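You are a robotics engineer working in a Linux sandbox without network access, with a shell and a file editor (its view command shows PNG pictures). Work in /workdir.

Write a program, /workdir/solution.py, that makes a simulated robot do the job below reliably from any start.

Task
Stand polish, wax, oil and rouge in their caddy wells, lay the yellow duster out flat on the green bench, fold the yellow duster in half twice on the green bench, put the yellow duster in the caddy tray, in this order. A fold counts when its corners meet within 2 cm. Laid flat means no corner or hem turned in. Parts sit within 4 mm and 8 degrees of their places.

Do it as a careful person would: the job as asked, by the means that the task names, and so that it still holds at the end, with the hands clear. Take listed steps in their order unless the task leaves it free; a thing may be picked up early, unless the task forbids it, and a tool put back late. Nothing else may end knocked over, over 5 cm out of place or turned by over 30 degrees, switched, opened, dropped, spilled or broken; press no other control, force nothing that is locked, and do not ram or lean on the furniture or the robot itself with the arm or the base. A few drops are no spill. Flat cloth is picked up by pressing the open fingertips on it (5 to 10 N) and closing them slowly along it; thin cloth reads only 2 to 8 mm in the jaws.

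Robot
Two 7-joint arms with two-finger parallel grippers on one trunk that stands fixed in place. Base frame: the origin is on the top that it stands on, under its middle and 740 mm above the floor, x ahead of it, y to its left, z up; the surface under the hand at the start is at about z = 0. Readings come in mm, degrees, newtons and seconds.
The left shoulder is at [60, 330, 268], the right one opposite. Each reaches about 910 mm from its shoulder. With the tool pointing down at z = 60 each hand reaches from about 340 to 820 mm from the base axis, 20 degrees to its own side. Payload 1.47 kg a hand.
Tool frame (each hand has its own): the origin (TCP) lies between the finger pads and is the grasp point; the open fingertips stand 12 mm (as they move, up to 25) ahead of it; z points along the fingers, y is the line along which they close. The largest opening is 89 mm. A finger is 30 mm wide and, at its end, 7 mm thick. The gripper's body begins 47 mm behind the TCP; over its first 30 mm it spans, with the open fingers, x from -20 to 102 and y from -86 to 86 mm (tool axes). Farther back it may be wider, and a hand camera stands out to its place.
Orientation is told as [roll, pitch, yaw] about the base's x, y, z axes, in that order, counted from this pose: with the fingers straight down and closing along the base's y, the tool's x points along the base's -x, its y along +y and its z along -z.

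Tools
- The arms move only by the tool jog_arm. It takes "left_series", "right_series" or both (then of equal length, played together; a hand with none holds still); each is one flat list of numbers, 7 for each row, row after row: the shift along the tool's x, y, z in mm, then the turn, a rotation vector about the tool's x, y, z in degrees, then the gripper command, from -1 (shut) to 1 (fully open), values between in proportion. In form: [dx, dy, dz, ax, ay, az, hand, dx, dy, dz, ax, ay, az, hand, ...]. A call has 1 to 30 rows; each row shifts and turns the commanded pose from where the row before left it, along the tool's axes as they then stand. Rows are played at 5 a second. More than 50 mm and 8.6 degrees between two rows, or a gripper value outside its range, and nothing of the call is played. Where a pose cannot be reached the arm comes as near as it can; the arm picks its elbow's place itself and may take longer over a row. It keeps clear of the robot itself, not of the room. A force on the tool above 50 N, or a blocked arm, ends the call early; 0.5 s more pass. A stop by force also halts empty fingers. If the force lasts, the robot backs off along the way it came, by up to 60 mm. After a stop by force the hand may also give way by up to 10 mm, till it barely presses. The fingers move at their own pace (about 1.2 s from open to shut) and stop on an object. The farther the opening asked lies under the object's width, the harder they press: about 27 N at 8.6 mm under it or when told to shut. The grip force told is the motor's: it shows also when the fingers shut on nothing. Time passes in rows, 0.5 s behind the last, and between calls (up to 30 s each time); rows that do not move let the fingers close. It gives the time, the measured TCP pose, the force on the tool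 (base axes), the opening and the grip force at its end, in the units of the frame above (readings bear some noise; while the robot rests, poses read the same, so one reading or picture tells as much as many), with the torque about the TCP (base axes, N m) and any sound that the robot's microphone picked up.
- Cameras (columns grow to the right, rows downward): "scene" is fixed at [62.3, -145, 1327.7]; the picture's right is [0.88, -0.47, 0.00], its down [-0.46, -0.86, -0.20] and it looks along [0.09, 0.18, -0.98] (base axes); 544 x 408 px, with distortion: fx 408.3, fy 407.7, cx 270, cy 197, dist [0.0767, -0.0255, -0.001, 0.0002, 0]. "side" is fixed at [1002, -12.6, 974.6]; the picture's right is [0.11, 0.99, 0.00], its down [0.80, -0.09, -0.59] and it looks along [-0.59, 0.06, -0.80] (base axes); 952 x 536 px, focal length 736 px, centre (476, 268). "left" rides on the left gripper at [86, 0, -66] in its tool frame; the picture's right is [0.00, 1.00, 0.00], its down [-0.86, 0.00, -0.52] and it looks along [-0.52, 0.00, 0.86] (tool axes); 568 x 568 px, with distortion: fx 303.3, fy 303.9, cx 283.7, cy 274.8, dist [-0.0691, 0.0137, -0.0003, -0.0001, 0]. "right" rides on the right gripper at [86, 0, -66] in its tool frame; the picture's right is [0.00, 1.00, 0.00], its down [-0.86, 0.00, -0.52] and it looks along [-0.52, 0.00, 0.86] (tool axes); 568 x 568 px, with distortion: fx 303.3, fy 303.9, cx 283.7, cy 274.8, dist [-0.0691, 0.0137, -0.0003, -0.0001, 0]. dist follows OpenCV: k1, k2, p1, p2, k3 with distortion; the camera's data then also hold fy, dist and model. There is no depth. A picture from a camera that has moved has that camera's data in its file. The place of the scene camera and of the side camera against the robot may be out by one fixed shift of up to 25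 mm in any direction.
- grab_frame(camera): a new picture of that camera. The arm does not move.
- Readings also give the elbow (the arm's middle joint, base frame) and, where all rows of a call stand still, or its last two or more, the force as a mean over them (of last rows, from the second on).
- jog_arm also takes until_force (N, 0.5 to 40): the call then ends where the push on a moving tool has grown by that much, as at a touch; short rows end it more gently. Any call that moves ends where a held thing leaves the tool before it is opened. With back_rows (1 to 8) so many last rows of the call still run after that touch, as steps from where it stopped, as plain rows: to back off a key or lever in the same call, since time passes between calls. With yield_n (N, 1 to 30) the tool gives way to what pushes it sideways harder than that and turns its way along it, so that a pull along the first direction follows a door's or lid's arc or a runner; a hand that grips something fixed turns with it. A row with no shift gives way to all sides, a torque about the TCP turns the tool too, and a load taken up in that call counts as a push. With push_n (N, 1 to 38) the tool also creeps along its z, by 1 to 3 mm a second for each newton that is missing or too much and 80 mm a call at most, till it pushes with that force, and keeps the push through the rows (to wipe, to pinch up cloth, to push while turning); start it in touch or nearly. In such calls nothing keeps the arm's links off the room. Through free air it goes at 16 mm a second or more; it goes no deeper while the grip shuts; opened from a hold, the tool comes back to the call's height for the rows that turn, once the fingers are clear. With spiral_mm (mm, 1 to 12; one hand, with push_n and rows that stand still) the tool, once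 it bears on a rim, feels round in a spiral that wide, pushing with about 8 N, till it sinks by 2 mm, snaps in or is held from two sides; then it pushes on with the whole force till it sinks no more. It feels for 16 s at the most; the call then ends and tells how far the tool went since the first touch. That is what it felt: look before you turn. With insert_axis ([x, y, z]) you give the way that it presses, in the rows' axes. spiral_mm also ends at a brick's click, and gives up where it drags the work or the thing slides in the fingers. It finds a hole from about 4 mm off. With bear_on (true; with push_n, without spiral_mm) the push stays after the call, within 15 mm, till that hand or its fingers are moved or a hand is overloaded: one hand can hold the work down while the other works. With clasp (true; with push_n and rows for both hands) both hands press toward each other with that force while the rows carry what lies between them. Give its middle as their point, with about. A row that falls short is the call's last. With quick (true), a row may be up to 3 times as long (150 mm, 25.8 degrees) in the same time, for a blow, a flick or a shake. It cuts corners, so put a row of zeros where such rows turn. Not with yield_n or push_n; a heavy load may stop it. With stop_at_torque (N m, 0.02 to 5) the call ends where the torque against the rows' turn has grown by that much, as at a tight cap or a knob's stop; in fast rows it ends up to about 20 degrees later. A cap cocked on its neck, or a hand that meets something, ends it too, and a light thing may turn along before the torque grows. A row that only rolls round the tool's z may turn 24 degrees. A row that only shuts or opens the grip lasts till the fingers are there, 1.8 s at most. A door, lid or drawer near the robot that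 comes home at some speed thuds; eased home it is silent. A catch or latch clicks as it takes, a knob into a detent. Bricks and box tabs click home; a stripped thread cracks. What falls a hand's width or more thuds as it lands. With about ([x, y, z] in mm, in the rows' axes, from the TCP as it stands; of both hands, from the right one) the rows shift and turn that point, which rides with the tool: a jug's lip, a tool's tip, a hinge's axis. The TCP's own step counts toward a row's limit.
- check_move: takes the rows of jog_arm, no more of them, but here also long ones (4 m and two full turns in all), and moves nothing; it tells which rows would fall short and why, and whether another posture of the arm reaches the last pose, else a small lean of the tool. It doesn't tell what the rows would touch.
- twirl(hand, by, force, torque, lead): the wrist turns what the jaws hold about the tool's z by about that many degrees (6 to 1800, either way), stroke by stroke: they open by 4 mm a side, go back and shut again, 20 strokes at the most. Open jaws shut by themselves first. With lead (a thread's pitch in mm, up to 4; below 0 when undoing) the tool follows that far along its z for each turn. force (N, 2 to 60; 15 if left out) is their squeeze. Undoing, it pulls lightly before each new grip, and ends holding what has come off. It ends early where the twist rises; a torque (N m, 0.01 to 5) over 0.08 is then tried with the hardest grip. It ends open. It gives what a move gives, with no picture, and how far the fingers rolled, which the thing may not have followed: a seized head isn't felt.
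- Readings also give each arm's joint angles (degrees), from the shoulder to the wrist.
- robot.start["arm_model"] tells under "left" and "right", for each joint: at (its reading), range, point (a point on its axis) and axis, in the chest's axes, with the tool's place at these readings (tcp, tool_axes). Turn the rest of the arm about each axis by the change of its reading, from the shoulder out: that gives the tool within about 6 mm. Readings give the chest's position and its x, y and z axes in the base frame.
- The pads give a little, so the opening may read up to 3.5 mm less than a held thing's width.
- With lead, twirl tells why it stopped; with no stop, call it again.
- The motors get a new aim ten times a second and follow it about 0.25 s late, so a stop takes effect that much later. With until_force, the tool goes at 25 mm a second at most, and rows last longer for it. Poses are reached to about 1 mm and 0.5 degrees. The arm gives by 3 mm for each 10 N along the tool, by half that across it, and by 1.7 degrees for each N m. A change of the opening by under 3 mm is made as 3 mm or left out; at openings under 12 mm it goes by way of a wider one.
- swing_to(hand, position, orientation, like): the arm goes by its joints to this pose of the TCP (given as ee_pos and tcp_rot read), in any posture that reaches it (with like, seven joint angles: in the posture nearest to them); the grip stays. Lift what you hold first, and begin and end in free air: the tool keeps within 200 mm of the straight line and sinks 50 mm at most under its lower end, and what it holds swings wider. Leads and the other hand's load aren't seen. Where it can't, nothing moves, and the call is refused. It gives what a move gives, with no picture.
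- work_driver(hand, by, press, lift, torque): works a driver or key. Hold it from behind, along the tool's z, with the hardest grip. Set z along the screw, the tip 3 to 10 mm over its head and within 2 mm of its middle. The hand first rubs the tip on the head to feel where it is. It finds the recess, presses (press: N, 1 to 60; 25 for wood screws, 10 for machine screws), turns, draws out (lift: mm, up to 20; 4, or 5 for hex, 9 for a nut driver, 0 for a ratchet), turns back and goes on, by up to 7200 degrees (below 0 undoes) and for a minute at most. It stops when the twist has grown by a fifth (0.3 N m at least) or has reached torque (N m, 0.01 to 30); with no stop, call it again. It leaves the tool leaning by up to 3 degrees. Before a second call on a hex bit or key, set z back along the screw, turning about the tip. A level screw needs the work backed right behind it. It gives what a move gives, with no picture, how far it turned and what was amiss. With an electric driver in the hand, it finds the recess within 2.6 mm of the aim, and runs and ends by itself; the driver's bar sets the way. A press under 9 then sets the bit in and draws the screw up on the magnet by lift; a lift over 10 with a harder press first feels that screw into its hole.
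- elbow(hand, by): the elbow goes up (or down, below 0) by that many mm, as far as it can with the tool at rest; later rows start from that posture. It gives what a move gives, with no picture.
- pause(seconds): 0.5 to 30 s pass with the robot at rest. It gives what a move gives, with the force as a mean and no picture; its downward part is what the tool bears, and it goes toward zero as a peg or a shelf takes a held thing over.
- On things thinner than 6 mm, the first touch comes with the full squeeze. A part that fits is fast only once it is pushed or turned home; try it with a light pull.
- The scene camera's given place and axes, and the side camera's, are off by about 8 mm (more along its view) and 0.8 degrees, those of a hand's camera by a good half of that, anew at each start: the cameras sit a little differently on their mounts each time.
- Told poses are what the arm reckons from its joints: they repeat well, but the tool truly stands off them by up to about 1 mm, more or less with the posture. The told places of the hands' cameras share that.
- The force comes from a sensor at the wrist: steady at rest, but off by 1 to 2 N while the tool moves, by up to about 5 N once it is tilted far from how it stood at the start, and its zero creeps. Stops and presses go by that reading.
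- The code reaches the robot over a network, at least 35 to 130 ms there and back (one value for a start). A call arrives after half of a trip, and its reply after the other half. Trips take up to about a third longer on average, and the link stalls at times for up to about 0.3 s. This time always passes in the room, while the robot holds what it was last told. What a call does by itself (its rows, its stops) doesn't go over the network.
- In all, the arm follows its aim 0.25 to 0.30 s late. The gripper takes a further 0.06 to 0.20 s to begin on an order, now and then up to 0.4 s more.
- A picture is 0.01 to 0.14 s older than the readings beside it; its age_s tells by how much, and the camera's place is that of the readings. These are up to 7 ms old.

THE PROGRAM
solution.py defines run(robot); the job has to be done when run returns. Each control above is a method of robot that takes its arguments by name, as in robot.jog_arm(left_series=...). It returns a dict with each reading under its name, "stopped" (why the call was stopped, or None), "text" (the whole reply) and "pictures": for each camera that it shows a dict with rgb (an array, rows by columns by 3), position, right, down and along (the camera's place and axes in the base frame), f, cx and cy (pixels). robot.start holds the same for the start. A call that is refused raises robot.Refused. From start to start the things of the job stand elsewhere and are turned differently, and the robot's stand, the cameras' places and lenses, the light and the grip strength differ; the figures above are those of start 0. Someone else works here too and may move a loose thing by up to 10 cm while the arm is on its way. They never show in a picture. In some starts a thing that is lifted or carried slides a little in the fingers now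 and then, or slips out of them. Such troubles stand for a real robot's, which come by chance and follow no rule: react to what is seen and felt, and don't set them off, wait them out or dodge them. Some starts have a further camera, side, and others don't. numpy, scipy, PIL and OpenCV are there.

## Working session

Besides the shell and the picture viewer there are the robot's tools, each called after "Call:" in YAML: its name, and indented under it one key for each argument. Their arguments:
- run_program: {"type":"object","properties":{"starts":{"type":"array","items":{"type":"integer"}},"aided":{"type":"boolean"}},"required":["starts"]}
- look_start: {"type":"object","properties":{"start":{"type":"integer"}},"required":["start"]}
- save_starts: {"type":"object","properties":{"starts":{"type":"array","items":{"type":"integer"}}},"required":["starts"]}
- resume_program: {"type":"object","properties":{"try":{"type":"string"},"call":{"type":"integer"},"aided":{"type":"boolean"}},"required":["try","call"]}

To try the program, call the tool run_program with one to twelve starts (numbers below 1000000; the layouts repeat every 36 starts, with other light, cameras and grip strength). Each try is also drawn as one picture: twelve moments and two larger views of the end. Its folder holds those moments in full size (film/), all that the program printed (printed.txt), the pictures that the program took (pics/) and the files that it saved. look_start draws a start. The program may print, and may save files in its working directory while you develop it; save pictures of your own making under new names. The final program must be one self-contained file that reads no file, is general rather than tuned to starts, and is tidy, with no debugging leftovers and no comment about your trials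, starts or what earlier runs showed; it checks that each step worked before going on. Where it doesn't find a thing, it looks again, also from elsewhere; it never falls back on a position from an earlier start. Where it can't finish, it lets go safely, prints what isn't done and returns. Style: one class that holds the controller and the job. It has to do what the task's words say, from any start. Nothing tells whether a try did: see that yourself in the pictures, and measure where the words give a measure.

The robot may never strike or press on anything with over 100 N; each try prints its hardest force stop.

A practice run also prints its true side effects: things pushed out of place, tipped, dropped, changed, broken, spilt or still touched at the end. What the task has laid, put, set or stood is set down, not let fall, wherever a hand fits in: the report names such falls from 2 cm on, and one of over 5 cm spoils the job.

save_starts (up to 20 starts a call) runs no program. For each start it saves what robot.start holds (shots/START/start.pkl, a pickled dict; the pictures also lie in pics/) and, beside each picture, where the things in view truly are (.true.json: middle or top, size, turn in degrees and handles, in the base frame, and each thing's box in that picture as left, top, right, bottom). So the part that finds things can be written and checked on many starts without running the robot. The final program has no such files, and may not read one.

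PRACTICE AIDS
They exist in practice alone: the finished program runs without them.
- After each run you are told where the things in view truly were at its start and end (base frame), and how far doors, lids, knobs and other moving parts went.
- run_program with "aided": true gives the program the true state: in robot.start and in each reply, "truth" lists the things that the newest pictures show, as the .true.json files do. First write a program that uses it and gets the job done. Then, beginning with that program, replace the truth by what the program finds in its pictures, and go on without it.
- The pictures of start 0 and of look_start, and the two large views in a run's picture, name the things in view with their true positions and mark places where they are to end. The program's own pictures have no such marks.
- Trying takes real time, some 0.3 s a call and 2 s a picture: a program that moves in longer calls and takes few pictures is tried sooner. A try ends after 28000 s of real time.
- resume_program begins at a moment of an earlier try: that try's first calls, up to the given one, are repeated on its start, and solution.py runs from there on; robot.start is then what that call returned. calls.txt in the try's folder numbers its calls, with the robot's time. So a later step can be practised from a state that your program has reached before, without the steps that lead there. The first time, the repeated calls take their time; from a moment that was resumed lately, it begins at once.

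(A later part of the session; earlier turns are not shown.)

View /workdir/viz/a.png

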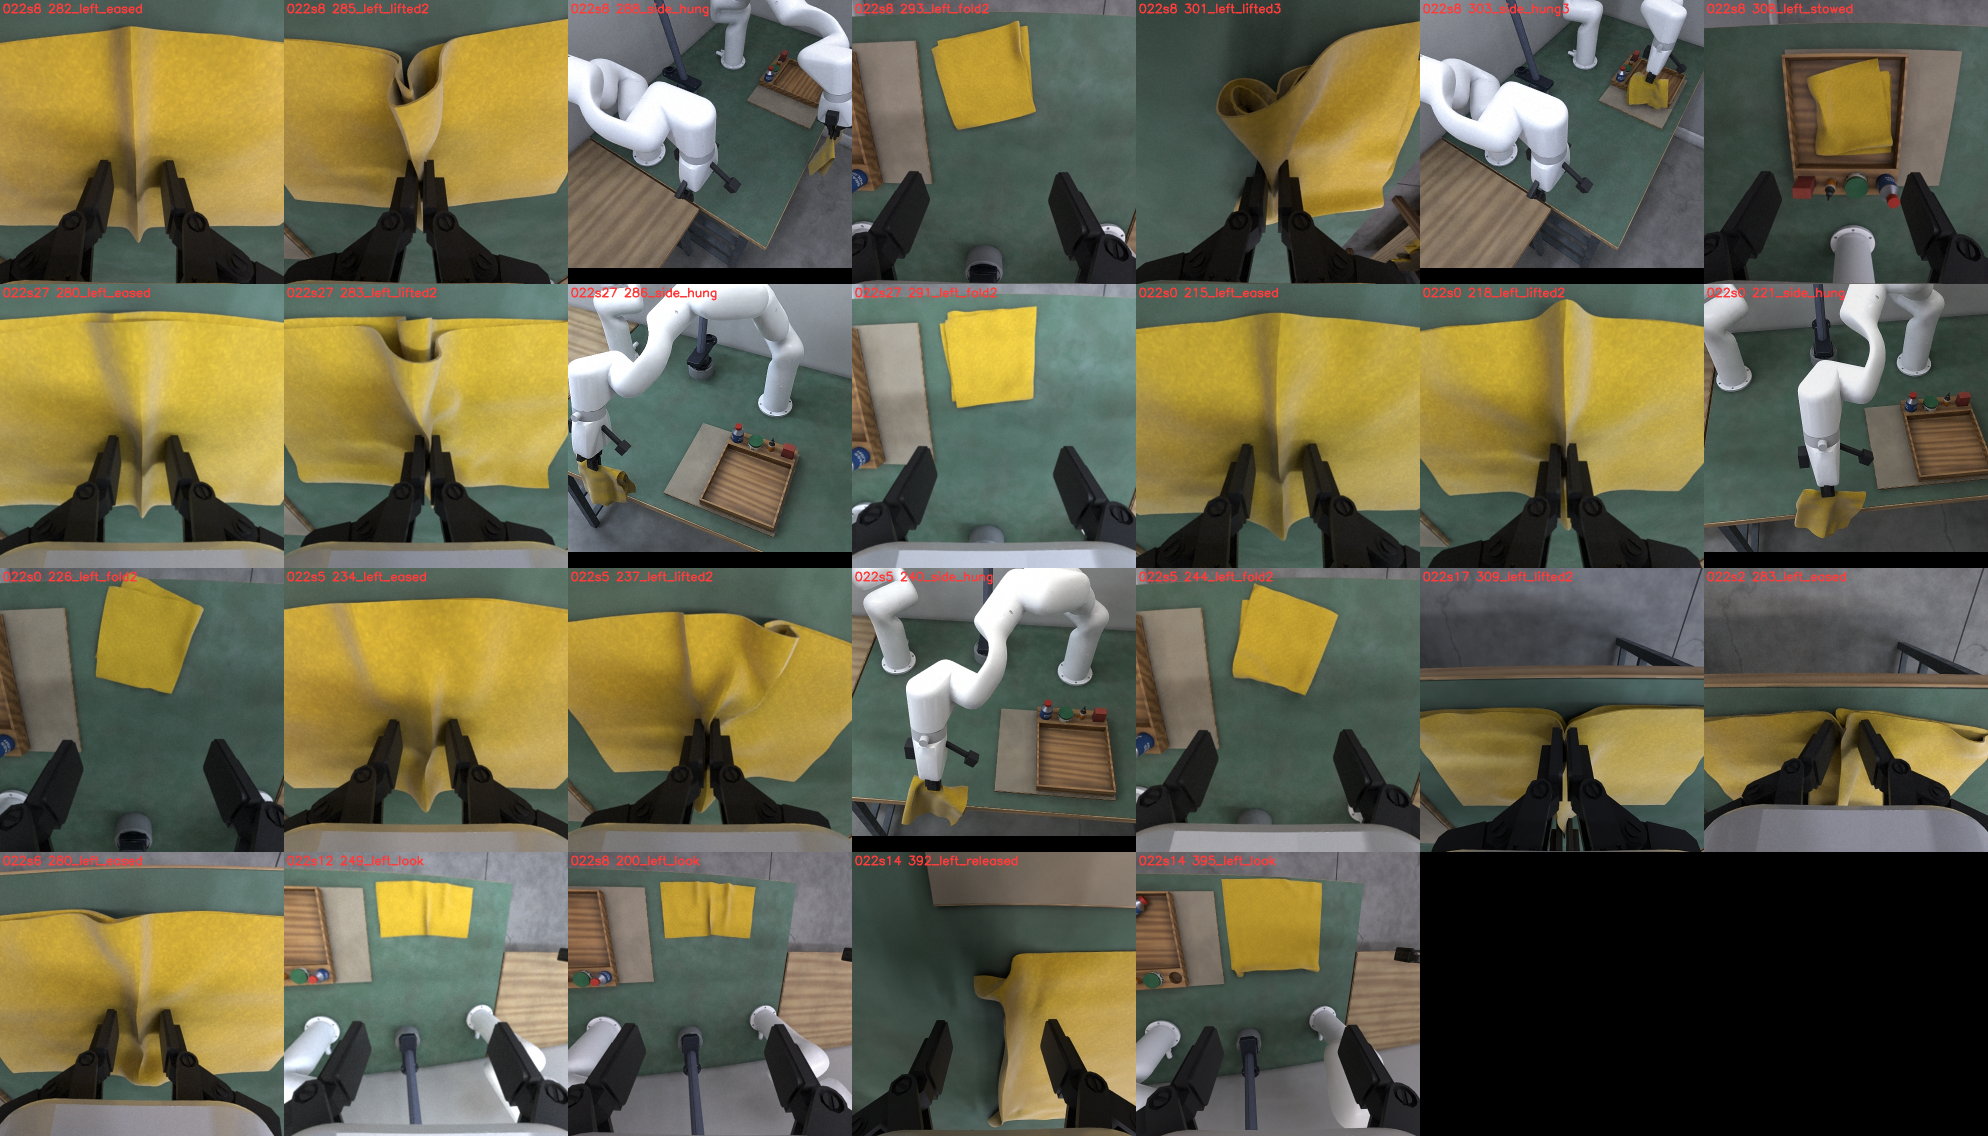

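```bash
cd /workdir; wc -l src/*.py; cat src/a_head.py src/b_motion.py
```

```text
   85 src/a_head.py
  190 src/b_motion.py
  140 src/c2_parts.py
  230 src/c_vision.py
  289 src/d_parts.py
   33 src/dev.py
  416 src/e_cloth.py
   27 src/x1.py
   42 src/x2.py
   89 src/x3.py
   30 src/x4.py
   28 src/x5.py
   11 src/x6.py
   34 src/x7.py
   20 src/x8.py
   18 src/xb.py
 1682 total
"""Fill the polishing caddy, then spread the duster, fold it twice and lay it in the tray.

Lengths are in mm and angles in degrees, in the robot's base frame.
"""
import re

import cv2
import numpy as np
from scipy.spatial.transform import Rotation

HANDS = ("left", "right")
SIDE_OF = {"left": 1, "right": -1}
SHOULDER = {"left": np.array([60.0, 330.0, 268.0]), "right": np.array([60.0, -330.0, 268.0])}
UPPER_ARM, FOREARM, WRIST_BACK, WRIST_ASIDE = 297.7, 351.2, 247.0, 76.0
REACH = 120.0, 636.0        # from the shoulder to the wrist
ELBOW_LEAN = 120.0          # an upper arm that leans farther back comes near the wall
OPEN = 88.7
FINGERTIP = 25.0            # ahead of the TCP, with the jaws nearly shut
CAMERA = np.array([86.0, 0.0, -66.0])
FINGER_ROW = 340            # the hand camera sees its own fingers below this row
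DOWN = np.diag([-1.0, 1.0, -1.0])
UP = np.array([0.0, 0.0, 1.0])

# The caddy in its own frame: the wells lie along y at the low end of x.
CADDY_HALF, CADDY_TOP, CADDY_FLOOR = np.array([142.0, 112.0]), 41.0, 14.0
TRAY, TRAY_HALF = np.array([29.0, 0.0]), np.array([107.0, 106.0])
WELLS = {name: np.array([-109.0, y]) for name, y in (("polish", -85), ("wax", -23), ("oil", 29), ("rouge", 84))}

# Each part by its width in the jaws, the height of the grip over its foot, the paints that it is known
# by with their heights, and its profile from the foot up: (height, radius, paint up to there).
PLAIN, BLUE, RED, GREEN, ORANGE, BLACK, WHITE = range(7)
PARTS = {
    "polish": dict(width=38, grip=57, keys=[(BLUE, 46), (RED, 91)], profile=[
        (0, 19, PLAIN), (27, 19, PLAIN), (66, 19, BLUE), (80, 9, PLAIN), (84, 11, PLAIN), (95, 11, RED), (95, 0, RED)]),
    "wax": dict(width=48, grip=52, keys=[(GREEN, 49)], profile=[
        (0, 23.7, PLAIN), (18, 23.7, PLAIN), (43.5, 23.7, WHITE), (44, 24.2, GREEN), (50, 24.2, GREEN), (50, 0, GREEN)]),
    "oil": dict(width=20, grip=55, keys=[(ORANGE, 41), (BLACK, 64)], profile=[
        (0, 10, PLAIN), (30, 10, WHITE), (52, 10, ORANGE), (58, 10, PLAIN), (66, 5.5, BLACK), (73, 5.5, BLACK),
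        (74, 2.8, PLAIN), (88, 1.6, PLAIN), (88, 0, PLAIN)]),
    "rouge": dict(width=24, grip=61, keys=[(RED, 35)], profile=[
        (0, 11, RED), (1, 11.8, RED), (69, 11.8, RED), (70, 11, RED), (70, 0, RED)]),
}
BENCH_COLOUR = np.array([60.0, 88.0, 76.0])

DUSTER = 330.0              # length of a hem
BITE = 44.0                 # opening from which cloth is pinched
LAYERS_READ = {1: 1.0, 2: 2.9, 4: 4.2}      # least opening with so many layers doubled in the jaws
MAP_X, MAP_Y = (100, 700), (-480, 560)


class Hitch(Exception):
    """A step did not go as planned and has to be tried again."""


def rot(vector):
    return Rotation.from_rotvec(np.asarray(vector, float), degrees=True).as_matrix()


def unit(vector):
    vector = np.asarray(vector, float)
    return vector / np.maximum(np.linalg.norm(vector, axis=-1, keepdims=True), 1e-9)


def heading(vector):
    return np.degrees(np.arctan2(vector[1], vector[0]))


def toward(angle):
    return np.array([np.cos(np.radians(angle)), np.sin(np.radians(angle))])


def across(vector):
    """The plane vector turned a quarter turn to the left."""
    return np.asarray(vector) @ [[0.0, 1.0], [-1.0, 0.0]]


def ramp(value, low, high):
    return np.clip((value - low) / (high - low), 0, 1)


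def tool(yaw, lean=(0.0, 0.0)):
    """Fingers down, the camera facing yaw; lean swings the fingertips toward +x and +y."""
    return rot([lean[1], -lean[0], 0]) @ rot([0, 0, yaw]) @ DOWN


class CaddyJob:
    """The controller of both arms and the job that they do."""

    def __init__(self, robot):
        self.robot = robot
        self.now = dict(robot.start)
        self.grip = {hand: OPEN for hand in HANDS}
        self.mount = np.zeros(6)        # shift and turn of the left camera from its told place
        self.balance = None             # gains that give the bench its known colour
        self.meshes = {name: self.mesh(name) for name in PARTS}
        self.caddy = None               # x, y and turn
        self.poses = {}                 # of the parts, as last seen
        self.brink = None               # x of the bench's far edge
        self.board_edge = None          # y up to which the bench is clear
        self.spot = None                # middle of the place for the spread duster
        self.rounds = 70                # tries left for spreading it
        self.overboard = False          # whether it may hang over the bench's edge
        self.rng = np.random.default_rng(0)

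    # ---------------------------------------------------------------- arms

    def call(self, name, **arguments):
        try:
            reply = getattr(self.robot, name)(**arguments)
        except self.robot.Refused as refusal:
            raise Hitch(f"{name} was refused: {refusal}") from None
        self.now.update(reply)
        return reply

    def persist(self, step, *arguments, tries=3):
        """Do a step, beginning it anew after a hitch."""
        for _ in range(tries - 1):
            try:
                return step(*arguments)
            except Hitch as hitch:
                self.note("AGAIN", step.__name__, hitch)
                continue
        return step(*arguments)

    def pos(self, hand):
        return np.array(self.now[hand + "_ee_pos"], float)

    def ori(self, hand):
        return Rotation.from_euler("xyz", self.now[hand + "_tcp_rot"], degrees=True).as_matrix() @ DOWN

    def force(self, hand):
        return np.array(self.now[hand + "_wrist_force"], float)

    def opening(self, hand):
        return self.now[hand + "_opening"]

    def has_cloth(self, hand, layers=1):
        return self.grip[hand] == 0 and LAYERS_READ[layers] < self.opening(hand) < 20

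    @staticmethod
    def split(axes):
        """An orientation as the swing of the fingers out of the vertical and the yaw."""
        pivot = np.cross(axes[:, 2], UP)
        swing = unit(pivot) * np.degrees(np.arctan2(np.linalg.norm(pivot), -axes[2, 2]))
        return swing, heading((rot(-swing) @ axes @ DOWN)[:, 0])

    @staticmethod
    def arm_shape(hand, point, axes):
        """Azimuth of the arm's plane, angle of the upper arm in it, and distance to the wrist."""
        wrist = point - WRIST_BACK * axes[:, 2] - SHOULDER[hand]
        out = unit(wrist * [1, 1, 0])
        wrist = wrist + WRIST_ASIDE * unit(np.cross(axes[:, 2], np.cross(out, UP)))
        reach = np.linalg.norm(wrist)
        bend = np.arccos(np.clip((UPPER_ARM**2 + reach**2 - FOREARM**2) / (2 * UPPER_ARM * reach), -1, 1))
        return heading(out), np.degrees(bend + np.arctan2(wrist[2], wrist @ out)), reach

    def elbow_lean(self, hand, point, axes):
        """How far back the upper arm may lean; the arm does not always turn fully to the side."""
        wrist = point - WRIST_BACK * axes[:, 2]
        return self.arm_shape(hand, point - [0, 0.4 * (wrist[1] - SHOULDER[hand][1]), 0], axes)[1]

    def can_reach(self, hand, point, axes):
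        point = np.asarray(point, float)
        return self.elbow_lean(hand, point, axes) < ELBOW_LEAN + 3 and REACH[0] < self.arm_shape(hand, point, axes)[2] < REACH[1]

    def off_wall(self, hand, point, axes):
        """The point, moved out from the shoulder until the elbow keeps clear of the wall."""
        point = np.array(point, float)
        out = unit((point - SHOULDER[hand]) * [1, 0.4, 0])
        while self.elbow_lean(hand, point, axes) > ELBOW_LEAN:
            point += 2 * out
        return point

    def roll_at(self, hand, point, axes):
        """About what the last joint reads at this pose."""
        turn = self.split(axes)[1] - self.arm_shape(hand, point, axes)[0]
        return SIDE_OF[hand] * (turn % 360 - 180)

    def leg(self, hand, start, end):
        """The poses between two poses, as a function of the share of the way gone."""
        (swing0, yaw0), (swing1, yaw1) = self.split(start[1]), self.split(end[1])
        rolls = [SIDE_OF[hand] * self.roll_at(hand, *pose) for pose in (start, end)]
        if np.allclose(start[0], self.pos(hand)):
            rolls[0] += 360 * round((SIDE_OF[hand] * self.now[hand + "_joint angles"][6] - rolls[0]) / 360) * (abs(rolls[0]) > 120)
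        azimuth, most = self.arm_shape(hand, *start)[0], max(155, *np.abs(rolls))
        turn = rolls[1] - rolls[0] + self.arm_shape(hand, *end)[0] - azimuth
        slack = [np.linalg.norm(self.off_wall(hand, *pose) - pose[0]) for pose in (start, end)]

        def pose_at(share):
            point, swing = start[0] + share * (end[0] - start[0]), rot(swing0 + share * (swing1 - swing0))
            roll = rolls[0] + share * turn - self.arm_shape(hand, point, swing @ DOWN)[0] + azimuth
            axes = swing @ rot([0, 0, yaw0 + share * turn + np.clip(roll, -most, most) - roll]) @ DOWN
            push = self.off_wall(hand, point, axes) - point
            needed = np.linalg.norm(push) - np.interp(share, (0, 1), slack)
            return point + unit(push) * max(needed, 0), axes

        return pose_at, np.linalg.norm(end[0] - start[0]), np.hypot(turn, np.linalg.norm(swing1 - swing0))

    def rows_for(self, paths, step):
        """Rows for jog_arm, the waypoint that each leads to, and where they end.

        A path is a list of (point, axes, opening, least number of rows); None keeps what there is.
        """
        state = {hand: (self.pos(hand), self.ori(hand), self.grip[hand]) for hand in paths}
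        rows, leads = {hand: [] for hand in paths}, []
        for index, stage in enumerate(zip(*paths.values())):
            legs, count = {}, 1
            for hand, waypoint in zip(paths, stage):
                *goal, least = (*waypoint, None, None, None)[:4]
                goal = [old if new is None else np.asarray(new, float) for old, new in zip(state[hand], goal)]
                pose_at, length, angle = self.leg(hand, state[hand][:2], goal[:2])
                count = max(count, least or 1, int(np.ceil(length / step)), int(np.ceil(angle / 7.5)))
                legs[hand] = pose_at, state[hand][2] if least else goal[2], goal[2]
                state[hand] = goal
            while True:
                shares = np.linspace(0, 1, count + 1)
                poses = {hand: [pose_at(share) for share in shares] for hand, (pose_at, _, _) in legs.items()}
                if all(np.linalg.norm(b[0] - a[0]) < 49 and np.trace(a[1].T @ b[1]) > 1 + 2 * np.cos(np.radians(8.4))
                       for way in poses.values() for a, b in zip(way, way[1:])):
                    break
                count += 1
            leads += [index] * count
            for hand, way in poses.items():
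                for (p0, r0), (p1, r1), width in zip(way, way[1:], np.interp(shares[1:], (0, 1), legs[hand][1:])):
                    turn = Rotation.from_matrix(r0.T @ r1).as_rotvec(degrees=True)
                    rows[hand].append([*(r0.T @ (p1 - p0)), *turn, np.clip(2 * width / OPEN - 1, -1, 1)])
        return rows, leads, state

    def move(self, paths, step=40.0, **options):
        """Play the paths together. With options, returns why the call stopped, if it did."""
        rows, leads, ends = self.rows_for(paths, step)
        for first in range(0, len(leads), 30):
            series = {hand + "_series": np.ravel(rows[hand][first:first + 30]).tolist() for hand in paths}
            stopped = self.call("jog_arm", **series, **options)["stopped"]
            if stopped:
                break
        if stopped and "left the tool" in stopped:
            # Cloth that only settles in the jaws is told of in the same words.
            pinching = [hand for hand in paths if self.grip[hand] == 0]
            if not pinching or not all(map(self.has_cloth, pinching)):
                raise Hitch(stopped)
            row = re.search(r"row (\d+)", stopped)
            index = leads[min(first + (int(row[1]) - 1 if row else 30), len(leads) - 1)]
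            self.note("settled", stopped[:40], [self.opening(hand) for hand in paths])
            return self.move({hand: path[index:] for hand, path in paths.items()}, step, **options)
        if stopped and (not options or "limit" in stopped or "blocked" in stopped):
            raise Hitch(stopped)
        for hand, (point, _, width) in ends.items():
            self.grip[hand] = float(width)
            if not options and np.linalg.norm(self.pos(hand) - point) > 12:
                raise Hitch(f"the {hand} hand fell short")
        return stopped

    def go(self, hand, *waypoints, **options):
        return self.move({hand: waypoints}, **options)

    def straighten(self, hand):
        """Bring the elbow back over the line from the shoulder to the wrist."""
        azimuth = self.arm_shape(hand, self.pos(hand), self.ori(hand))[0]
        if abs(self.now[hand + "_joint angles"][0] + SIDE_OF[hand] * azimuth) > 30:
            self.call("elbow", hand=hand, by=150)

    @staticmethod
    def viewpoint(eye, target, yaw):
        """Tool pose that puts the camera at eye, the part of its picture above the fingers on target."""
        along = unit(np.subtract(target, eye))
        right = np.r_[across(toward(yaw)), 0]
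        right = unit(right - along * (right @ along))
        axes = np.column_stack([np.cross(right, along), right, along]) @ rot([0, 12, 0])
        return eye - axes @ CAMERA, axes

    def park(self, hand):
        point = [370, 330, 300] if hand == "left" else [370, -430, 260]
        return point, tool(180), OPEN
```

```bash
cd /workdir; cat src/e_cloth.py
```

```text
    # ---------------------------------------------------------------- handling cloth

    def measure_bench(self):
        """Find the bench's far edge, the board's edge, and the place for the duster between them."""
        self.mark("bench")
        view = self.look_from([400, 20, 560], [400, -80, 0], 180)
        xs, ys = np.arange(280, 720), np.arange(-250, 260)
        colours = self.plan_view(view, xs, ys, 0)
        green = np.sign(colours[..., 1] - 1.22 * colours[..., 0]) * (self.yellowness(colours) < 0.3)
        self.brink = xs[0] + np.median(np.argmax(np.cumsum(green[:, :300], 0), 0))
        self.board_edge = ys[0] + np.median(np.argmax(np.cumsum(green[:240], 1), 1))
        self.spot = np.array([self.brink - 14, self.board_edge - 35]) - DUSTER / 2
        self.note("bench", self.brink, self.board_edge)

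    def look_at_duster(self):
        """A picture from above and the duster's outline in it; it looks from elsewhere if need be."""
        x, y = self.spot
        for eye, target in (([x - 15, y + 100], [x - 15, y]), ([x, self.caddy[1] - 40], [x, self.caddy[1] - 40]),
                            ([x - 60, y + 60], [x - 100, y - 200])):
            view = self.look_from([*eye, 560], [*target, 0], 180)
            ring = self.outline(view)
            if ring is not None and ring[:, 1].mean() < target[1] + 260:
                self.straighten("right")
                return view, ring
        raise Hitch("the duster is nowhere to be seen")

    def floor_at(self, place):
        local = (place - self.caddy[:2]) @ rot([0, 0, self.caddy[2]])[:2, :2]
        return CADDY_FLOOR if np.all(np.abs(local) < CADDY_HALF) else 0.0

    def can_pinch(self, hand, place, yaw, width):
        point = np.array([*place, FINGERTIP + 2 + self.floor_at(place)])
        fingers = place + np.outer([-1, 1], across(toward(yaw))) * (width / 2 + 4)
        spread = 15 * abs(toward(yaw)[1]) + 6
        astride = fingers[:, 1].min() - spread < self.board_edge < fingers[:, 1].max() + spread
        return (self.can_reach(hand, point, tool(yaw)) and abs(self.roll_at(hand, point, tool(yaw))) < 165
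                and fingers[:, 0].max() < self.brink - 2 and not astride
                and self.clearance(point, tool(yaw), width, self.obstacles(self.poses)) > 8)

    def press(self, grips, width, push):
        """Press the fingertips on the cloth; grips are (place, yaw)."""
        floor = {hand: self.floor_at(place) for hand, (place, _) in grips.items()}
        self.move({hand: [(self.off_wall(hand, [*place, 130 + 3 * floor[hand]], tool(yaw)), tool(yaw), width)]
                   for hand, (place, yaw) in grips.items()})
        for hand in grips:
            self.straighten(hand)
        self.move({hand: [([*place, floor[hand] + 68],), ([*place, floor[hand] + 48],)] for hand, (place, _) in grips.items()})
        self.move({hand: [([*place, floor[hand] + FINGERTIP + 4],)] for hand, (place, _) in grips.items()}, step=4, until_force=6)
        self.move({hand: [(None, None, None, 3)] for hand in grips}, push_n=push)

    def pinch(self, grips, width, push=9, shift=(0, 0), layers=1, ease=0):
        """Press the open fingertips on the cloth, shut them and lift a little.

        With ease they stop pressing at that opening, once a ridge stands between them.
        """
        self.press(grips, width, push)
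        if self.move({hand: [(self.pos(hand) + [*shift, 0], None, ease, 6), (None, None, None, 3)] for hand in grips}, push_n=push):
            self.move({hand: [(None, None, ease, 5)] for hand in grips}, push_n=push)
        if ease:
            self.note("eased", [(hand, self.pos(hand), self.force(hand), self.opening(hand)) for hand in grips])
            self.snap("left", "eased")
            self.move({hand: [(self.pos(hand) + 3 * UP, None, None, 2), (None, None, 0, 4), (None, None, None, 3)] for hand in grips}, yield_n=30)
        self.note("pinched", [(hand, self.pos(hand), self.force(hand), self.opening(hand)) for hand in grips])
        self.check_hold(grips, layers)
        self.move({hand: [(self.pos(hand) + 35 * UP,)] for hand in grips}, yield_n=30)
        self.note("lifted", [self.opening(hand) for hand in grips])
        self.check_hold(grips, layers)

    def check_hold(self, hands, layers=1):
        for hand in hands:
            if not self.has_cloth(hand, layers):
                raise Hitch(f"the {hand} hand has no proper hold of the duster")

    def let_go(self):
        """Set down whatever cloth the hands have, well on the bench, and take them up."""
        holding = [hand for hand in HANDS if self.has_cloth(hand)]
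        self.grip.update({hand: 2.0 for hand in HANDS if self.grip[hand] == 0 and hand not in holding})
        if holding:
            middle = np.mean([self.pos(hand) for hand in holding], 0)
            shift = np.array([min(420 - middle[0], 0), 0, 0]) * (middle[2] > 80 or self.overboard)
            heights = [330] * self.overboard + [min(middle[2], 150)]
            self.move({hand: [(self.off_wall(hand, [*(self.pos(hand) + shift)[:2], z], self.ori(hand)),) for z in heights] for hand in holding})
            self.move({hand: [([*self.pos(hand)[:2], FINGERTIP + 16],)] for hand in holding}, step=5, until_force=5)
        self.overboard = False
        self.grip.update({hand: max(self.grip[hand], 2.0) for hand in HANDS})
        self.move({hand: [(None, None, 50, 4)] for hand in HANDS}, yield_n=30)
        self.move({hand: [(self.off_wall(hand, [*self.pos(hand)[:2], max(self.pos(hand)[2], 170)], self.ori(hand)),)] for hand in HANDS},
                  yield_n=30)

    def carry(self, stages, twist, step=25.0):
        """Move the hands as the ends of a bar.

        A stage is (middle, heading from the right hand to the left, gap, lean toward +x, opening, rows);
        twist is each hand's yaw against the bar.
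        """
        paths = {hand: [] for hand in twist}
        for stage in stages:
            middle, angle, gap, lean, width, rows = (*stage, None, None, None)[:6]
            for hand in twist:
                point = middle + np.r_[toward(angle), 0] * SIDE_OF[hand] * gap / 2
                paths[hand].append((point, tool(angle + twist[hand], (lean or 0, 0)), width, rows))
        self.move(paths, step=step)

    def bar(self):
        span = self.pos("left") - self.pos("right")
        return (self.pos("left") + self.pos("right")) / 2, (heading(span) + 90) % 360 - 90, np.linalg.norm(span)

    def swing_bar(self, middle, angle, gap, twist):
        """Take the hands to another place and heading without their coming nearer to each other."""
        start, turn, _ = self.bar()
        stages = []
        for share in np.linspace(0, 1, 2 + int(abs(angle - turn) // 20))[1:]:
            point, now = start + share * (middle - start), turn + share * (angle - turn)
            for hand in HANDS:
                end = point + np.r_[toward(now), 0] * SIDE_OF[hand] * gap / 2
                point += self.off_wall(hand, end, tool(now + twist[hand])) - end
            stages.append((point, now, gap))
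        self.carry(stages, twist, step=35)

    def draw_in(self, y, gap, twist, hang, end, lean, layers=1):
        """Let down beyond the bench's edge what hangs so far below the hands, and draw it in up to end.

        The edge strokes the hems straight, where landing end on could turn them under.
        """
        out, slant = self.brink + 26, 0.1 * hang
        self.check_hold(twist, layers)
        self.overboard = True
        self.carry([([out, y, hang + 22], 90, gap, slant), ([out, y, hang + 22], 90, gap, slant, None, 3)], twist)
        self.snap("side", "hung")
        self.carry([([out, y, 80], 90, gap, 18), ([out - 60, y, 55], 90, gap, 18), ([end, y, 38], 90, gap, lean)], twist)
        self.check_hold(twist, layers)
        self.overboard = False

    # ---------------------------------------------------------------- laying it flat

    @staticmethod
    def corner_grip(ring, tip, partner, width, least=14):
        """The place nearest to a tip where both fingers, closing across the line to the partner, stand on cloth."""
        along, contour = unit(partner - tip), ring.astype(np.float32)

        def cost(offset):
            fingers = tip + offset[0] * along + np.outer(offset[1] + np.array([-1, 1]) * (width / 2 + 3), across(along))
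            depth = min(cv2.pointPolygonTest(contour, tuple(map(float, finger)), True) for finger in fingers)
            return offset[0] + 0.7 * abs(offset[1]) + 3 * max(4 - depth, 0)

        ahead, aside = min(((ahead, aside) for ahead in range(least, 58, 4) for aside in range(-42, 43, 2)), key=cost)
        return tip + ahead * along + aside * across(along)

    def twist_for(self, places, width):
        """Yaws against the bar with which both hands can pinch at these places and swing it level, or None."""
        span = places["left"] - places["right"]
        angle = (heading(span) + 90) % 360 - 90
        for twists, least in (((180, 0), 150), ((0, 0), 190), ((180, 180), 190), ((0, 180), 270)):
            twist = dict(zip(HANDS, twists))
            rolls = [[self.roll_at(hand, np.array([*place, 100]), tool(turn + twist[hand]))
                      for place, turn in ((places[hand], angle), (self.spot + [0, 150 * SIDE_OF[hand]], 90))] for hand in HANDS]
            if np.linalg.norm(span) > least and np.abs(np.diff(rolls)).max() < 160 and all(
                    self.can_pinch(hand, places[hand], angle + twist[hand], width) for hand in HANDS):
                return twist
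        return None

    def best_pair(self, ring, tips, tried, width):
        """Where to pinch the two tips most likely to be the ends of one hem, and the twist; or None."""
        pairs = []
        for left in tips:
            for right in tips:
                span = left["place"] - right["place"]
                chord, slant = np.linalg.norm(span), abs((heading(span) + 90) % 360 - 180)
                if chord < 185 or slant > (105 if chord > 280 and span[0] > 0 else 72):
                    continue
                steps = (left["index"] - right["index"]) % len(ring)
                way = 2.0 * min(steps, len(ring) - steps)
                straight = np.exp(-(((way - chord) / 30) ** 2))
                stale = sum(np.linalg.norm(tip["place"] - place) < 60 for tip in (left, right) for place in tried)
                worth = (left["odds"] + right["odds"] + straight * (0.5 + 1.5 * np.exp(-(((way - DUSTER) / 12) ** 2)))
                         - 0.9 * (chord > DUSTER + 20) - 0.3 * stale - 0.002 * slant + self.rng.uniform(0, 0.2))
                pairs.append((worth, left["place"], right["place"]))
        self.note("tips", [(t["place"], round(t["odds"], 2)) for t in tips])
        for worth, left, right in sorted(pairs, key=lambda pair: -pair[0]):
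            least = self.v["ahead0"] if np.linalg.norm(left - right) > 230 else 14
            places = {"left": self.corner_grip(ring, left, right, width, least), "right": self.corner_grip(ring, right, left, width, least)}
            twist = self.twist_for(places, width)
            if twist:
                self.note("pair", worth, places, twist, "width", width, "ahead", least)
                return places, twist
        return None

    def draw_out(self, ring, tips):
        """Hang the duster from one place and trail it across the bench."""
        x, y = self.spot
        grips = [(tip["place"] + unit(sum(tip["edges"])) * (BITE / 2 + 4), heading(sum(tip["edges"])) % 180 + 90)
                 for tip in sorted(tips, key=lambda tip: -tip["odds"] - self.rng.uniform(0, 0.3))]
        grips += [(point + unit(ring.mean(0) - point) * 40, yaw) for point in self.rng.permutation(ring)[:30] for yaw in (180, 90, 270)]
        hands = HANDS[::-1] if ring[:, 1].mean() < self.board_edge - 50 else HANDS
        hand, place, yaw = next(((hand, *grip) for grip in grips for hand in hands if self.can_pinch(hand, *grip, BITE)), (None,) * 3)
        if hand is None:
            raise Hitch("no part of the duster can be reached")
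        self.note("draw out", hand, place)
        self.move({other: [self.park(other)] for other in HANDS if other != hand})
        self.pinch({hand: (place, yaw)}, BITE)
        start, end = ([x - 20, -300], [x - 20, y + 140]) if hand == "right" else ([x - 20, y + 160], [x - 20, y - 120])
        self.go(hand, (self.off_wall(hand, [*place, 200], tool(yaw)),), ([*start, 470], tool(180)), step=35)
        self.check_hold([hand])
        self.go(hand, ([*np.add(start, end) / 2, 200],), ([*end, FINGERTIP + 10],), (None, None, BITE + 10, 4), ([*end, 150],), step=25)

    def hang_taut(self, places, twist, width):
        """Pinch the duster at both places, lift it and stretch it; returns the gap between the hands."""
        angle = heading(places["left"] - places["right"])
        self.pinch({hand: (places[hand], angle + twist[hand]) for hand in HANDS}, width)
        self.swing_bar(np.array([self.spot[0] - 30, self.spot[1], 370]), 90, max(self.bar()[2] - 10, 150), twist)
        self.check_hold(HANDS)
        gap = self.bar()[2]
        self.move({hand: [(self.pos(hand) + [0, SIDE_OF[hand] * max(380 - gap, 2) / 2, 0],)] for hand in HANDS}, step=5, until_force=2.5)
        self.check_hold(HANDS)
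        return self.bar()[2] - 6

    def lay_outward(self, gap, twist, over):
        """Trail the hanging duster away from the robot; returns where the hands let go.

        With over they do so beyond the bench's edge, where the pinched rim falls open.
        """
        self.note("stretched", gap, "over", over, [self.opening(h) for h in HANDS])
        y = max(self.spot[1], gap / 2 - 252)
        start, end = (self.spot[0] - 165, self.brink + 22) if over else (self.spot[0] - 195, self.brink - 80)
        self.carry([([start, y, 350], 90, gap, -35), ([start, y, 345], 90, gap, -35, None, 4), ([start + 105, y, 290], 90, gap, -15),
                    ([end - 70, y, 75], 90, gap, 15), ([end, y, 38], 90, gap, 15)], twist)
        self.check_hold(HANDS)
        self.carry([([end + 18, y, 40], 90, gap, 15, 36, 4), ([end + 18, y, 40], 90, gap, 15, None, 2),
                    ([end + 30, y, 80], 90, gap, 15), ([end, y, 150], 90, gap, 15)], twist)
        return [np.array([end + 15, y + side * (gap / 2 + 15)]) for side in (1, -1)]

    def lay_inward(self, gap, twist):
        """Draw the hanging duster in over the bench's edge, and part the fingers on the pinched rim."""
        end, y = self.brink - 296, self.spot[1]
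        self.note("stretched", gap, "comb", self.v["rel"], [self.opening(h) for h in HANDS])
        self.draw_in(y, gap, twist, 310, end, 0)
        if self.v["rel"] == "press":
            self.move({hand: [(self.pos(hand) - 8 * UP,)] for hand in HANDS}, step=4, until_force=4)
            self.move({hand: [(None, None, None, 2), (self.pos(hand) + [8, 0, 0], None, 56, 7), (None, None, None, 2)] for hand in HANDS}, push_n=4)
            self.snap("left", "released")
            self.move({hand: [(self.pos(hand) + 50 * UP,)] for hand in HANDS}, yield_n=30)
        else:
            self.carry([([end, y, 50], 90, gap, 0), ([end - 12, y, 50], 90, gap, 0, 70, 4), ([end - 12, y, 50], 90, gap, 0, None, 3)], twist)
            self.snap("left", "released")
        self.carry([([end + 20, y, 150], 90, gap, 0)], twist)

    def by_hem(self, ring, width, may_turn_over):
        """Lift a duster that is nearly spread by one hem and lay it anew; returns which hem, or None.

        The near hem turns it over. The left hem gives it a quarter turn, so that each hem comes to trail in turn.
        """
        corners, _, wavy = self.quadrangle(ring)
        if wavy > 50 or cv2.contourArea(ring.astype(np.float32)) < 0.62 * DUSTER**2:
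            return None
        k = np.argmax((corners + np.roll(corners, -1, 0))[:, 1])
        hems = {"left": (corners[k], corners[k - 3]), "near": (corners[k - 3], corners[k - 2])}
        length = {name: np.linalg.norm(a - b) for name, (a, b) in hems.items()}
        name = "near" if may_turn_over and length["near"] > length["left"] + 20 else "left"
        least = self.v["ahead"] if length[name] > 270 else 14
        places = {hand: self.corner_grip(ring, *hems[name][::SIDE_OF[hand]], width, least) for hand in HANDS}
        twist = self.twist_for(places, width)
        if not twist:
            return None
        self.note("pair", name, places, twist, "width", width, "ahead", least, length)
        gap = self.hang_taut(places, twist, width)
        if name == "left":
            self.lay_inward(gap, twist)
        else:
            self.lay_outward(gap, twist, gap < 330)
        return name

    def haul_in(self, ring):
        """Slide a duster that reaches over the bench's edge or the board to its place; returns the shift, or None."""
        if np.sum(ring[:, 0] > self.brink - 2) < 5 and ring[:, 1].max() < self.board_edge - 4:
            return None
        if ring[:, 1].min() > self.board_edge - 280:
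            return None
        places = {hand: np.array([ring[np.abs(ring[:, 1] - y) < 15, 0].min() + 25, y])
                  for hand, y in (("left", min(ring[:, 1].max(), self.board_edge) - 48), ("right", ring[:, 1].min() + 48))}
        middle, span = (places["left"] + places["right"]) / 2, places["left"] - places["right"]
        shift = self.spot - [DUSTER / 2 - 25, 0] - [middle[0], (ring[:, 1].min() + ring[:, 1].max()) / 2]
        shift = np.clip(shift, [max(-140, 232 - ring[:, 0].min()), -60], [0, 60])
        turn = rot([0, 0, np.clip(90 - heading(span), -15, 15)])[:2, :2]
        ends = {hand: middle + shift + turn @ (places[hand] - middle) for hand in HANDS}
        if span[1] < 180 or np.linalg.norm(shift) < 8 or not all(
                self.can_pinch(hand, at[hand], 180, 14) for hand in HANDS for at in (places, ends)):
            return None
        self.note("haul", places, shift)
        self.press({hand: (places[hand], 180) for hand in HANDS}, 14, 5)
        self.move({hand: [([*ends[hand], self.pos(hand)[2]],), (None, None, None, 2)] for hand in HANDS}, step=12, push_n=5)
        self.move({hand: [(self.pos(hand) + 40 * UP,)] for hand in HANDS}, yield_n=30)
        return shift

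    def lies_flat(self, ring):
        corners, blunt, wavy = self.quadrangle(ring)
        sides = np.linalg.norm(corners - np.roll(corners, 1, 0), axis=1)
        cover = cv2.contourArea(ring.astype(np.float32)) / DUSTER**2
        self.note("flat?", corners, sides, "blunt", blunt, "wavy", wavy, "cover", 100 * cover)
        on_bench = np.all(ring.max(0) < [self.brink + 6, self.board_edge + 2])
        return on_bench and cover > 1 and sides.min() > DUSTER - 4 and blunt < 10 and wavy < 12

    def spread(self):
        """Lay the duster out flat; returns its outline."""
        tried, hem = [], None
        while self.rounds > 0:
            self.rounds -= 1
            try:
                self.mark("look")
                view, ring = self.look_at_duster()
                for _ in range(2):
                    shift = self.haul_in(ring)
                    if shift is None:
                        break
                    tried = [place + shift for place in tried]
                    self.mark("hauled")
                    view, ring = self.look_at_duster()
                if self.lies_flat(ring):
                    return ring
                width = self.rng.choice([BITE, BITE + 8])
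                hem = self.by_hem(ring, width, hem != "near")
                if hem:
                    continue
                tips = self.tips(view, ring)
                pair = self.best_pair(ring, tips, tried, width) if ring[:, 1].mean() < self.board_edge else None
                if pair:
                    tried += pair[0].values()
                    tried = 2 * self.lay_outward(self.hang_taut(*pair, width), pair[1], False)
                else:
                    self.draw_out(ring, tips)
                    tried = []
            except Hitch as hitch:
                self.note("HITCH", hitch)
                self.persist(self.let_go)
        raise Hitch("the duster would not lie flat")

    # ---------------------------------------------------------------- folding it

    @staticmethod
    def midline(corners, direction):
        """Ends of the outline's middle line that runs most nearly along direction: (left, right)."""
        middles = (corners + np.roll(corners, -1, 0)) / 2
        k = np.argmax((middles - np.roll(middles, 2, 0)) @ direction)
        return middles[k], middles[k - 2]

    def lay_folded(self, y, gap, twist, layers):
        """Lay down the duster as it hangs from its middle line; returns where its middle should be."""
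        end = self.brink - 185
        self.draw_in(y, gap, twist, 178, end, 20, layers)
        self.carry([([end - 10, y, 40], 90, gap, 20, 40, 4), ([end - 10, y, 40], 90, gap, 20, None, 2),
                    ([end - 10, y, 75], 90, gap, 20), ([end - 10, y, 130], 90, gap, 20)], twist)
        return np.array([end + 60, y])

    def check_fold(self, place, folds, floor=0.0):
        """Look at the folded duster; returns its corners if its layers lie on one another."""
        height = floor + 4 * folds
        view = self.look_from([place[0] - 20, place[1] + 20 * (folds == 1), floor + (440, 320)[folds - 1]], [*place, floor], 180)
        ring = self.outline(view, height)
        if ring is None:
            raise Hitch("the duster is not where it was laid")
        corners, blunt, wavy = self.quadrangle(ring)
        excess = np.sort(np.linalg.norm(corners - np.roll(corners, 1, 0), axis=1)) - DUSTER / np.array([2, 2, folds, folds])
        self.note("folded", corners, "excess", excess, "blunt", blunt, "wavy", wavy)
        if excess.min() < -25 or excess.max() > 30 or max(blunt, wavy) > 25:
            raise Hitch("the duster's corners do not meet")
        return corners

    def fold_once(self, corners):
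        """Lift the duster by its middle line, so that its halves hang together, and lay it down."""
        ends = self.midline(corners, toward(90))
        line, twist = unit(ends[0] - ends[1]), {"left": 180, "right": 0}
        self.pinch({hand: (end - SIDE_OF[hand] * 14 * line, heading(line) + twist[hand]) for hand, end in zip(HANDS, ends)}, self.v["w1"])
        middle, angle, gap = self.bar()
        self.carry([([*middle[:2], 200], angle, gap)], twist)
        place = self.lay_folded(self.spot[1], gap, twist, 1)
        self.mark("fold1")
        return self.check_fold(place, 1)

    def fold_again(self, corners):
        """The same across the strip."""
        ends = self.midline(corners, toward(0))
        line, twist = unit(ends[0] - ends[1]), {"left": 180, "right": 0}
        width, ease, push, inset = self.v["f2"]
        if inset > 60:
            twist, grips = {"left": 180}, {"left": (ends[0] - inset * line, heading(line) + 180)}
        else:
            grips = {"left": (ends[0] - inset * line, heading(line) + 180), "right": (ends[1] + 16 * line, heading(line))}
        self.pinch(grips, width, push, layers=2, ease=ease)
        self.snap("left", "lifted2")
        middle, gap, y = np.mean([self.pos(hand) for hand in grips], 0), self.bar()[2] * (len(grips) - 1), self.board_edge - 140
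        self.carry([([*middle[:2], 200], heading(line), gap), ([480, y, 200], 90, gap)], twist)
        place = self.lay_folded(y, gap, twist, 2)
        self.mark("fold2")
        return self.check_fold(place, 2)

    def stow(self, corners):
        """Take the folded duster by its fold and draw it over the tray's wall."""
        near, far = self.midline(corners, toward(180))
        inward, (width, inset, draw, push) = unit(far - near), self.v["st"]
        self.pinch({"left": (near + inward * (inset + width / 2), heading(inward) + 270)}, width, push, inward * draw, layers=4)
        self.snap("left", "lifted3")
        axes = tool(180 + self.caddy[2])

        def at(y, z):
            return self.on_caddy(self.caddy, TRAY + [0, y], z)

        self.go("left", ([*self.pos("left")[:2], 175],), (at(-140, 170), axes), (at(-140, 165), None, None, 3), step=25)
        self.snap("side", "hung3")
        self.check_hold(["left"], 4)
        self.go("left", (at(-100, 160),), (at(-55, 135),), (at(-15, 90),), (at(28, 52),), step=18)
        self.check_hold(["left"], 4)
        self.go("left", (at(34, 52), None, 56, 4), (None, None, None, 2), (at(34, 170),), step=25)
        self.mark("stowed")
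        tray = self.on_caddy(self.caddy, TRAY)[:2]
        corners = self.check_fold(tray, 2, CADDY_FLOOR)
        if np.any(np.abs((corners - tray) @ rot([0, 0, self.caddy[2]])[:2, :2]) > TRAY_HALF + 4):
            raise Hitch("the duster is not within the tray")
```

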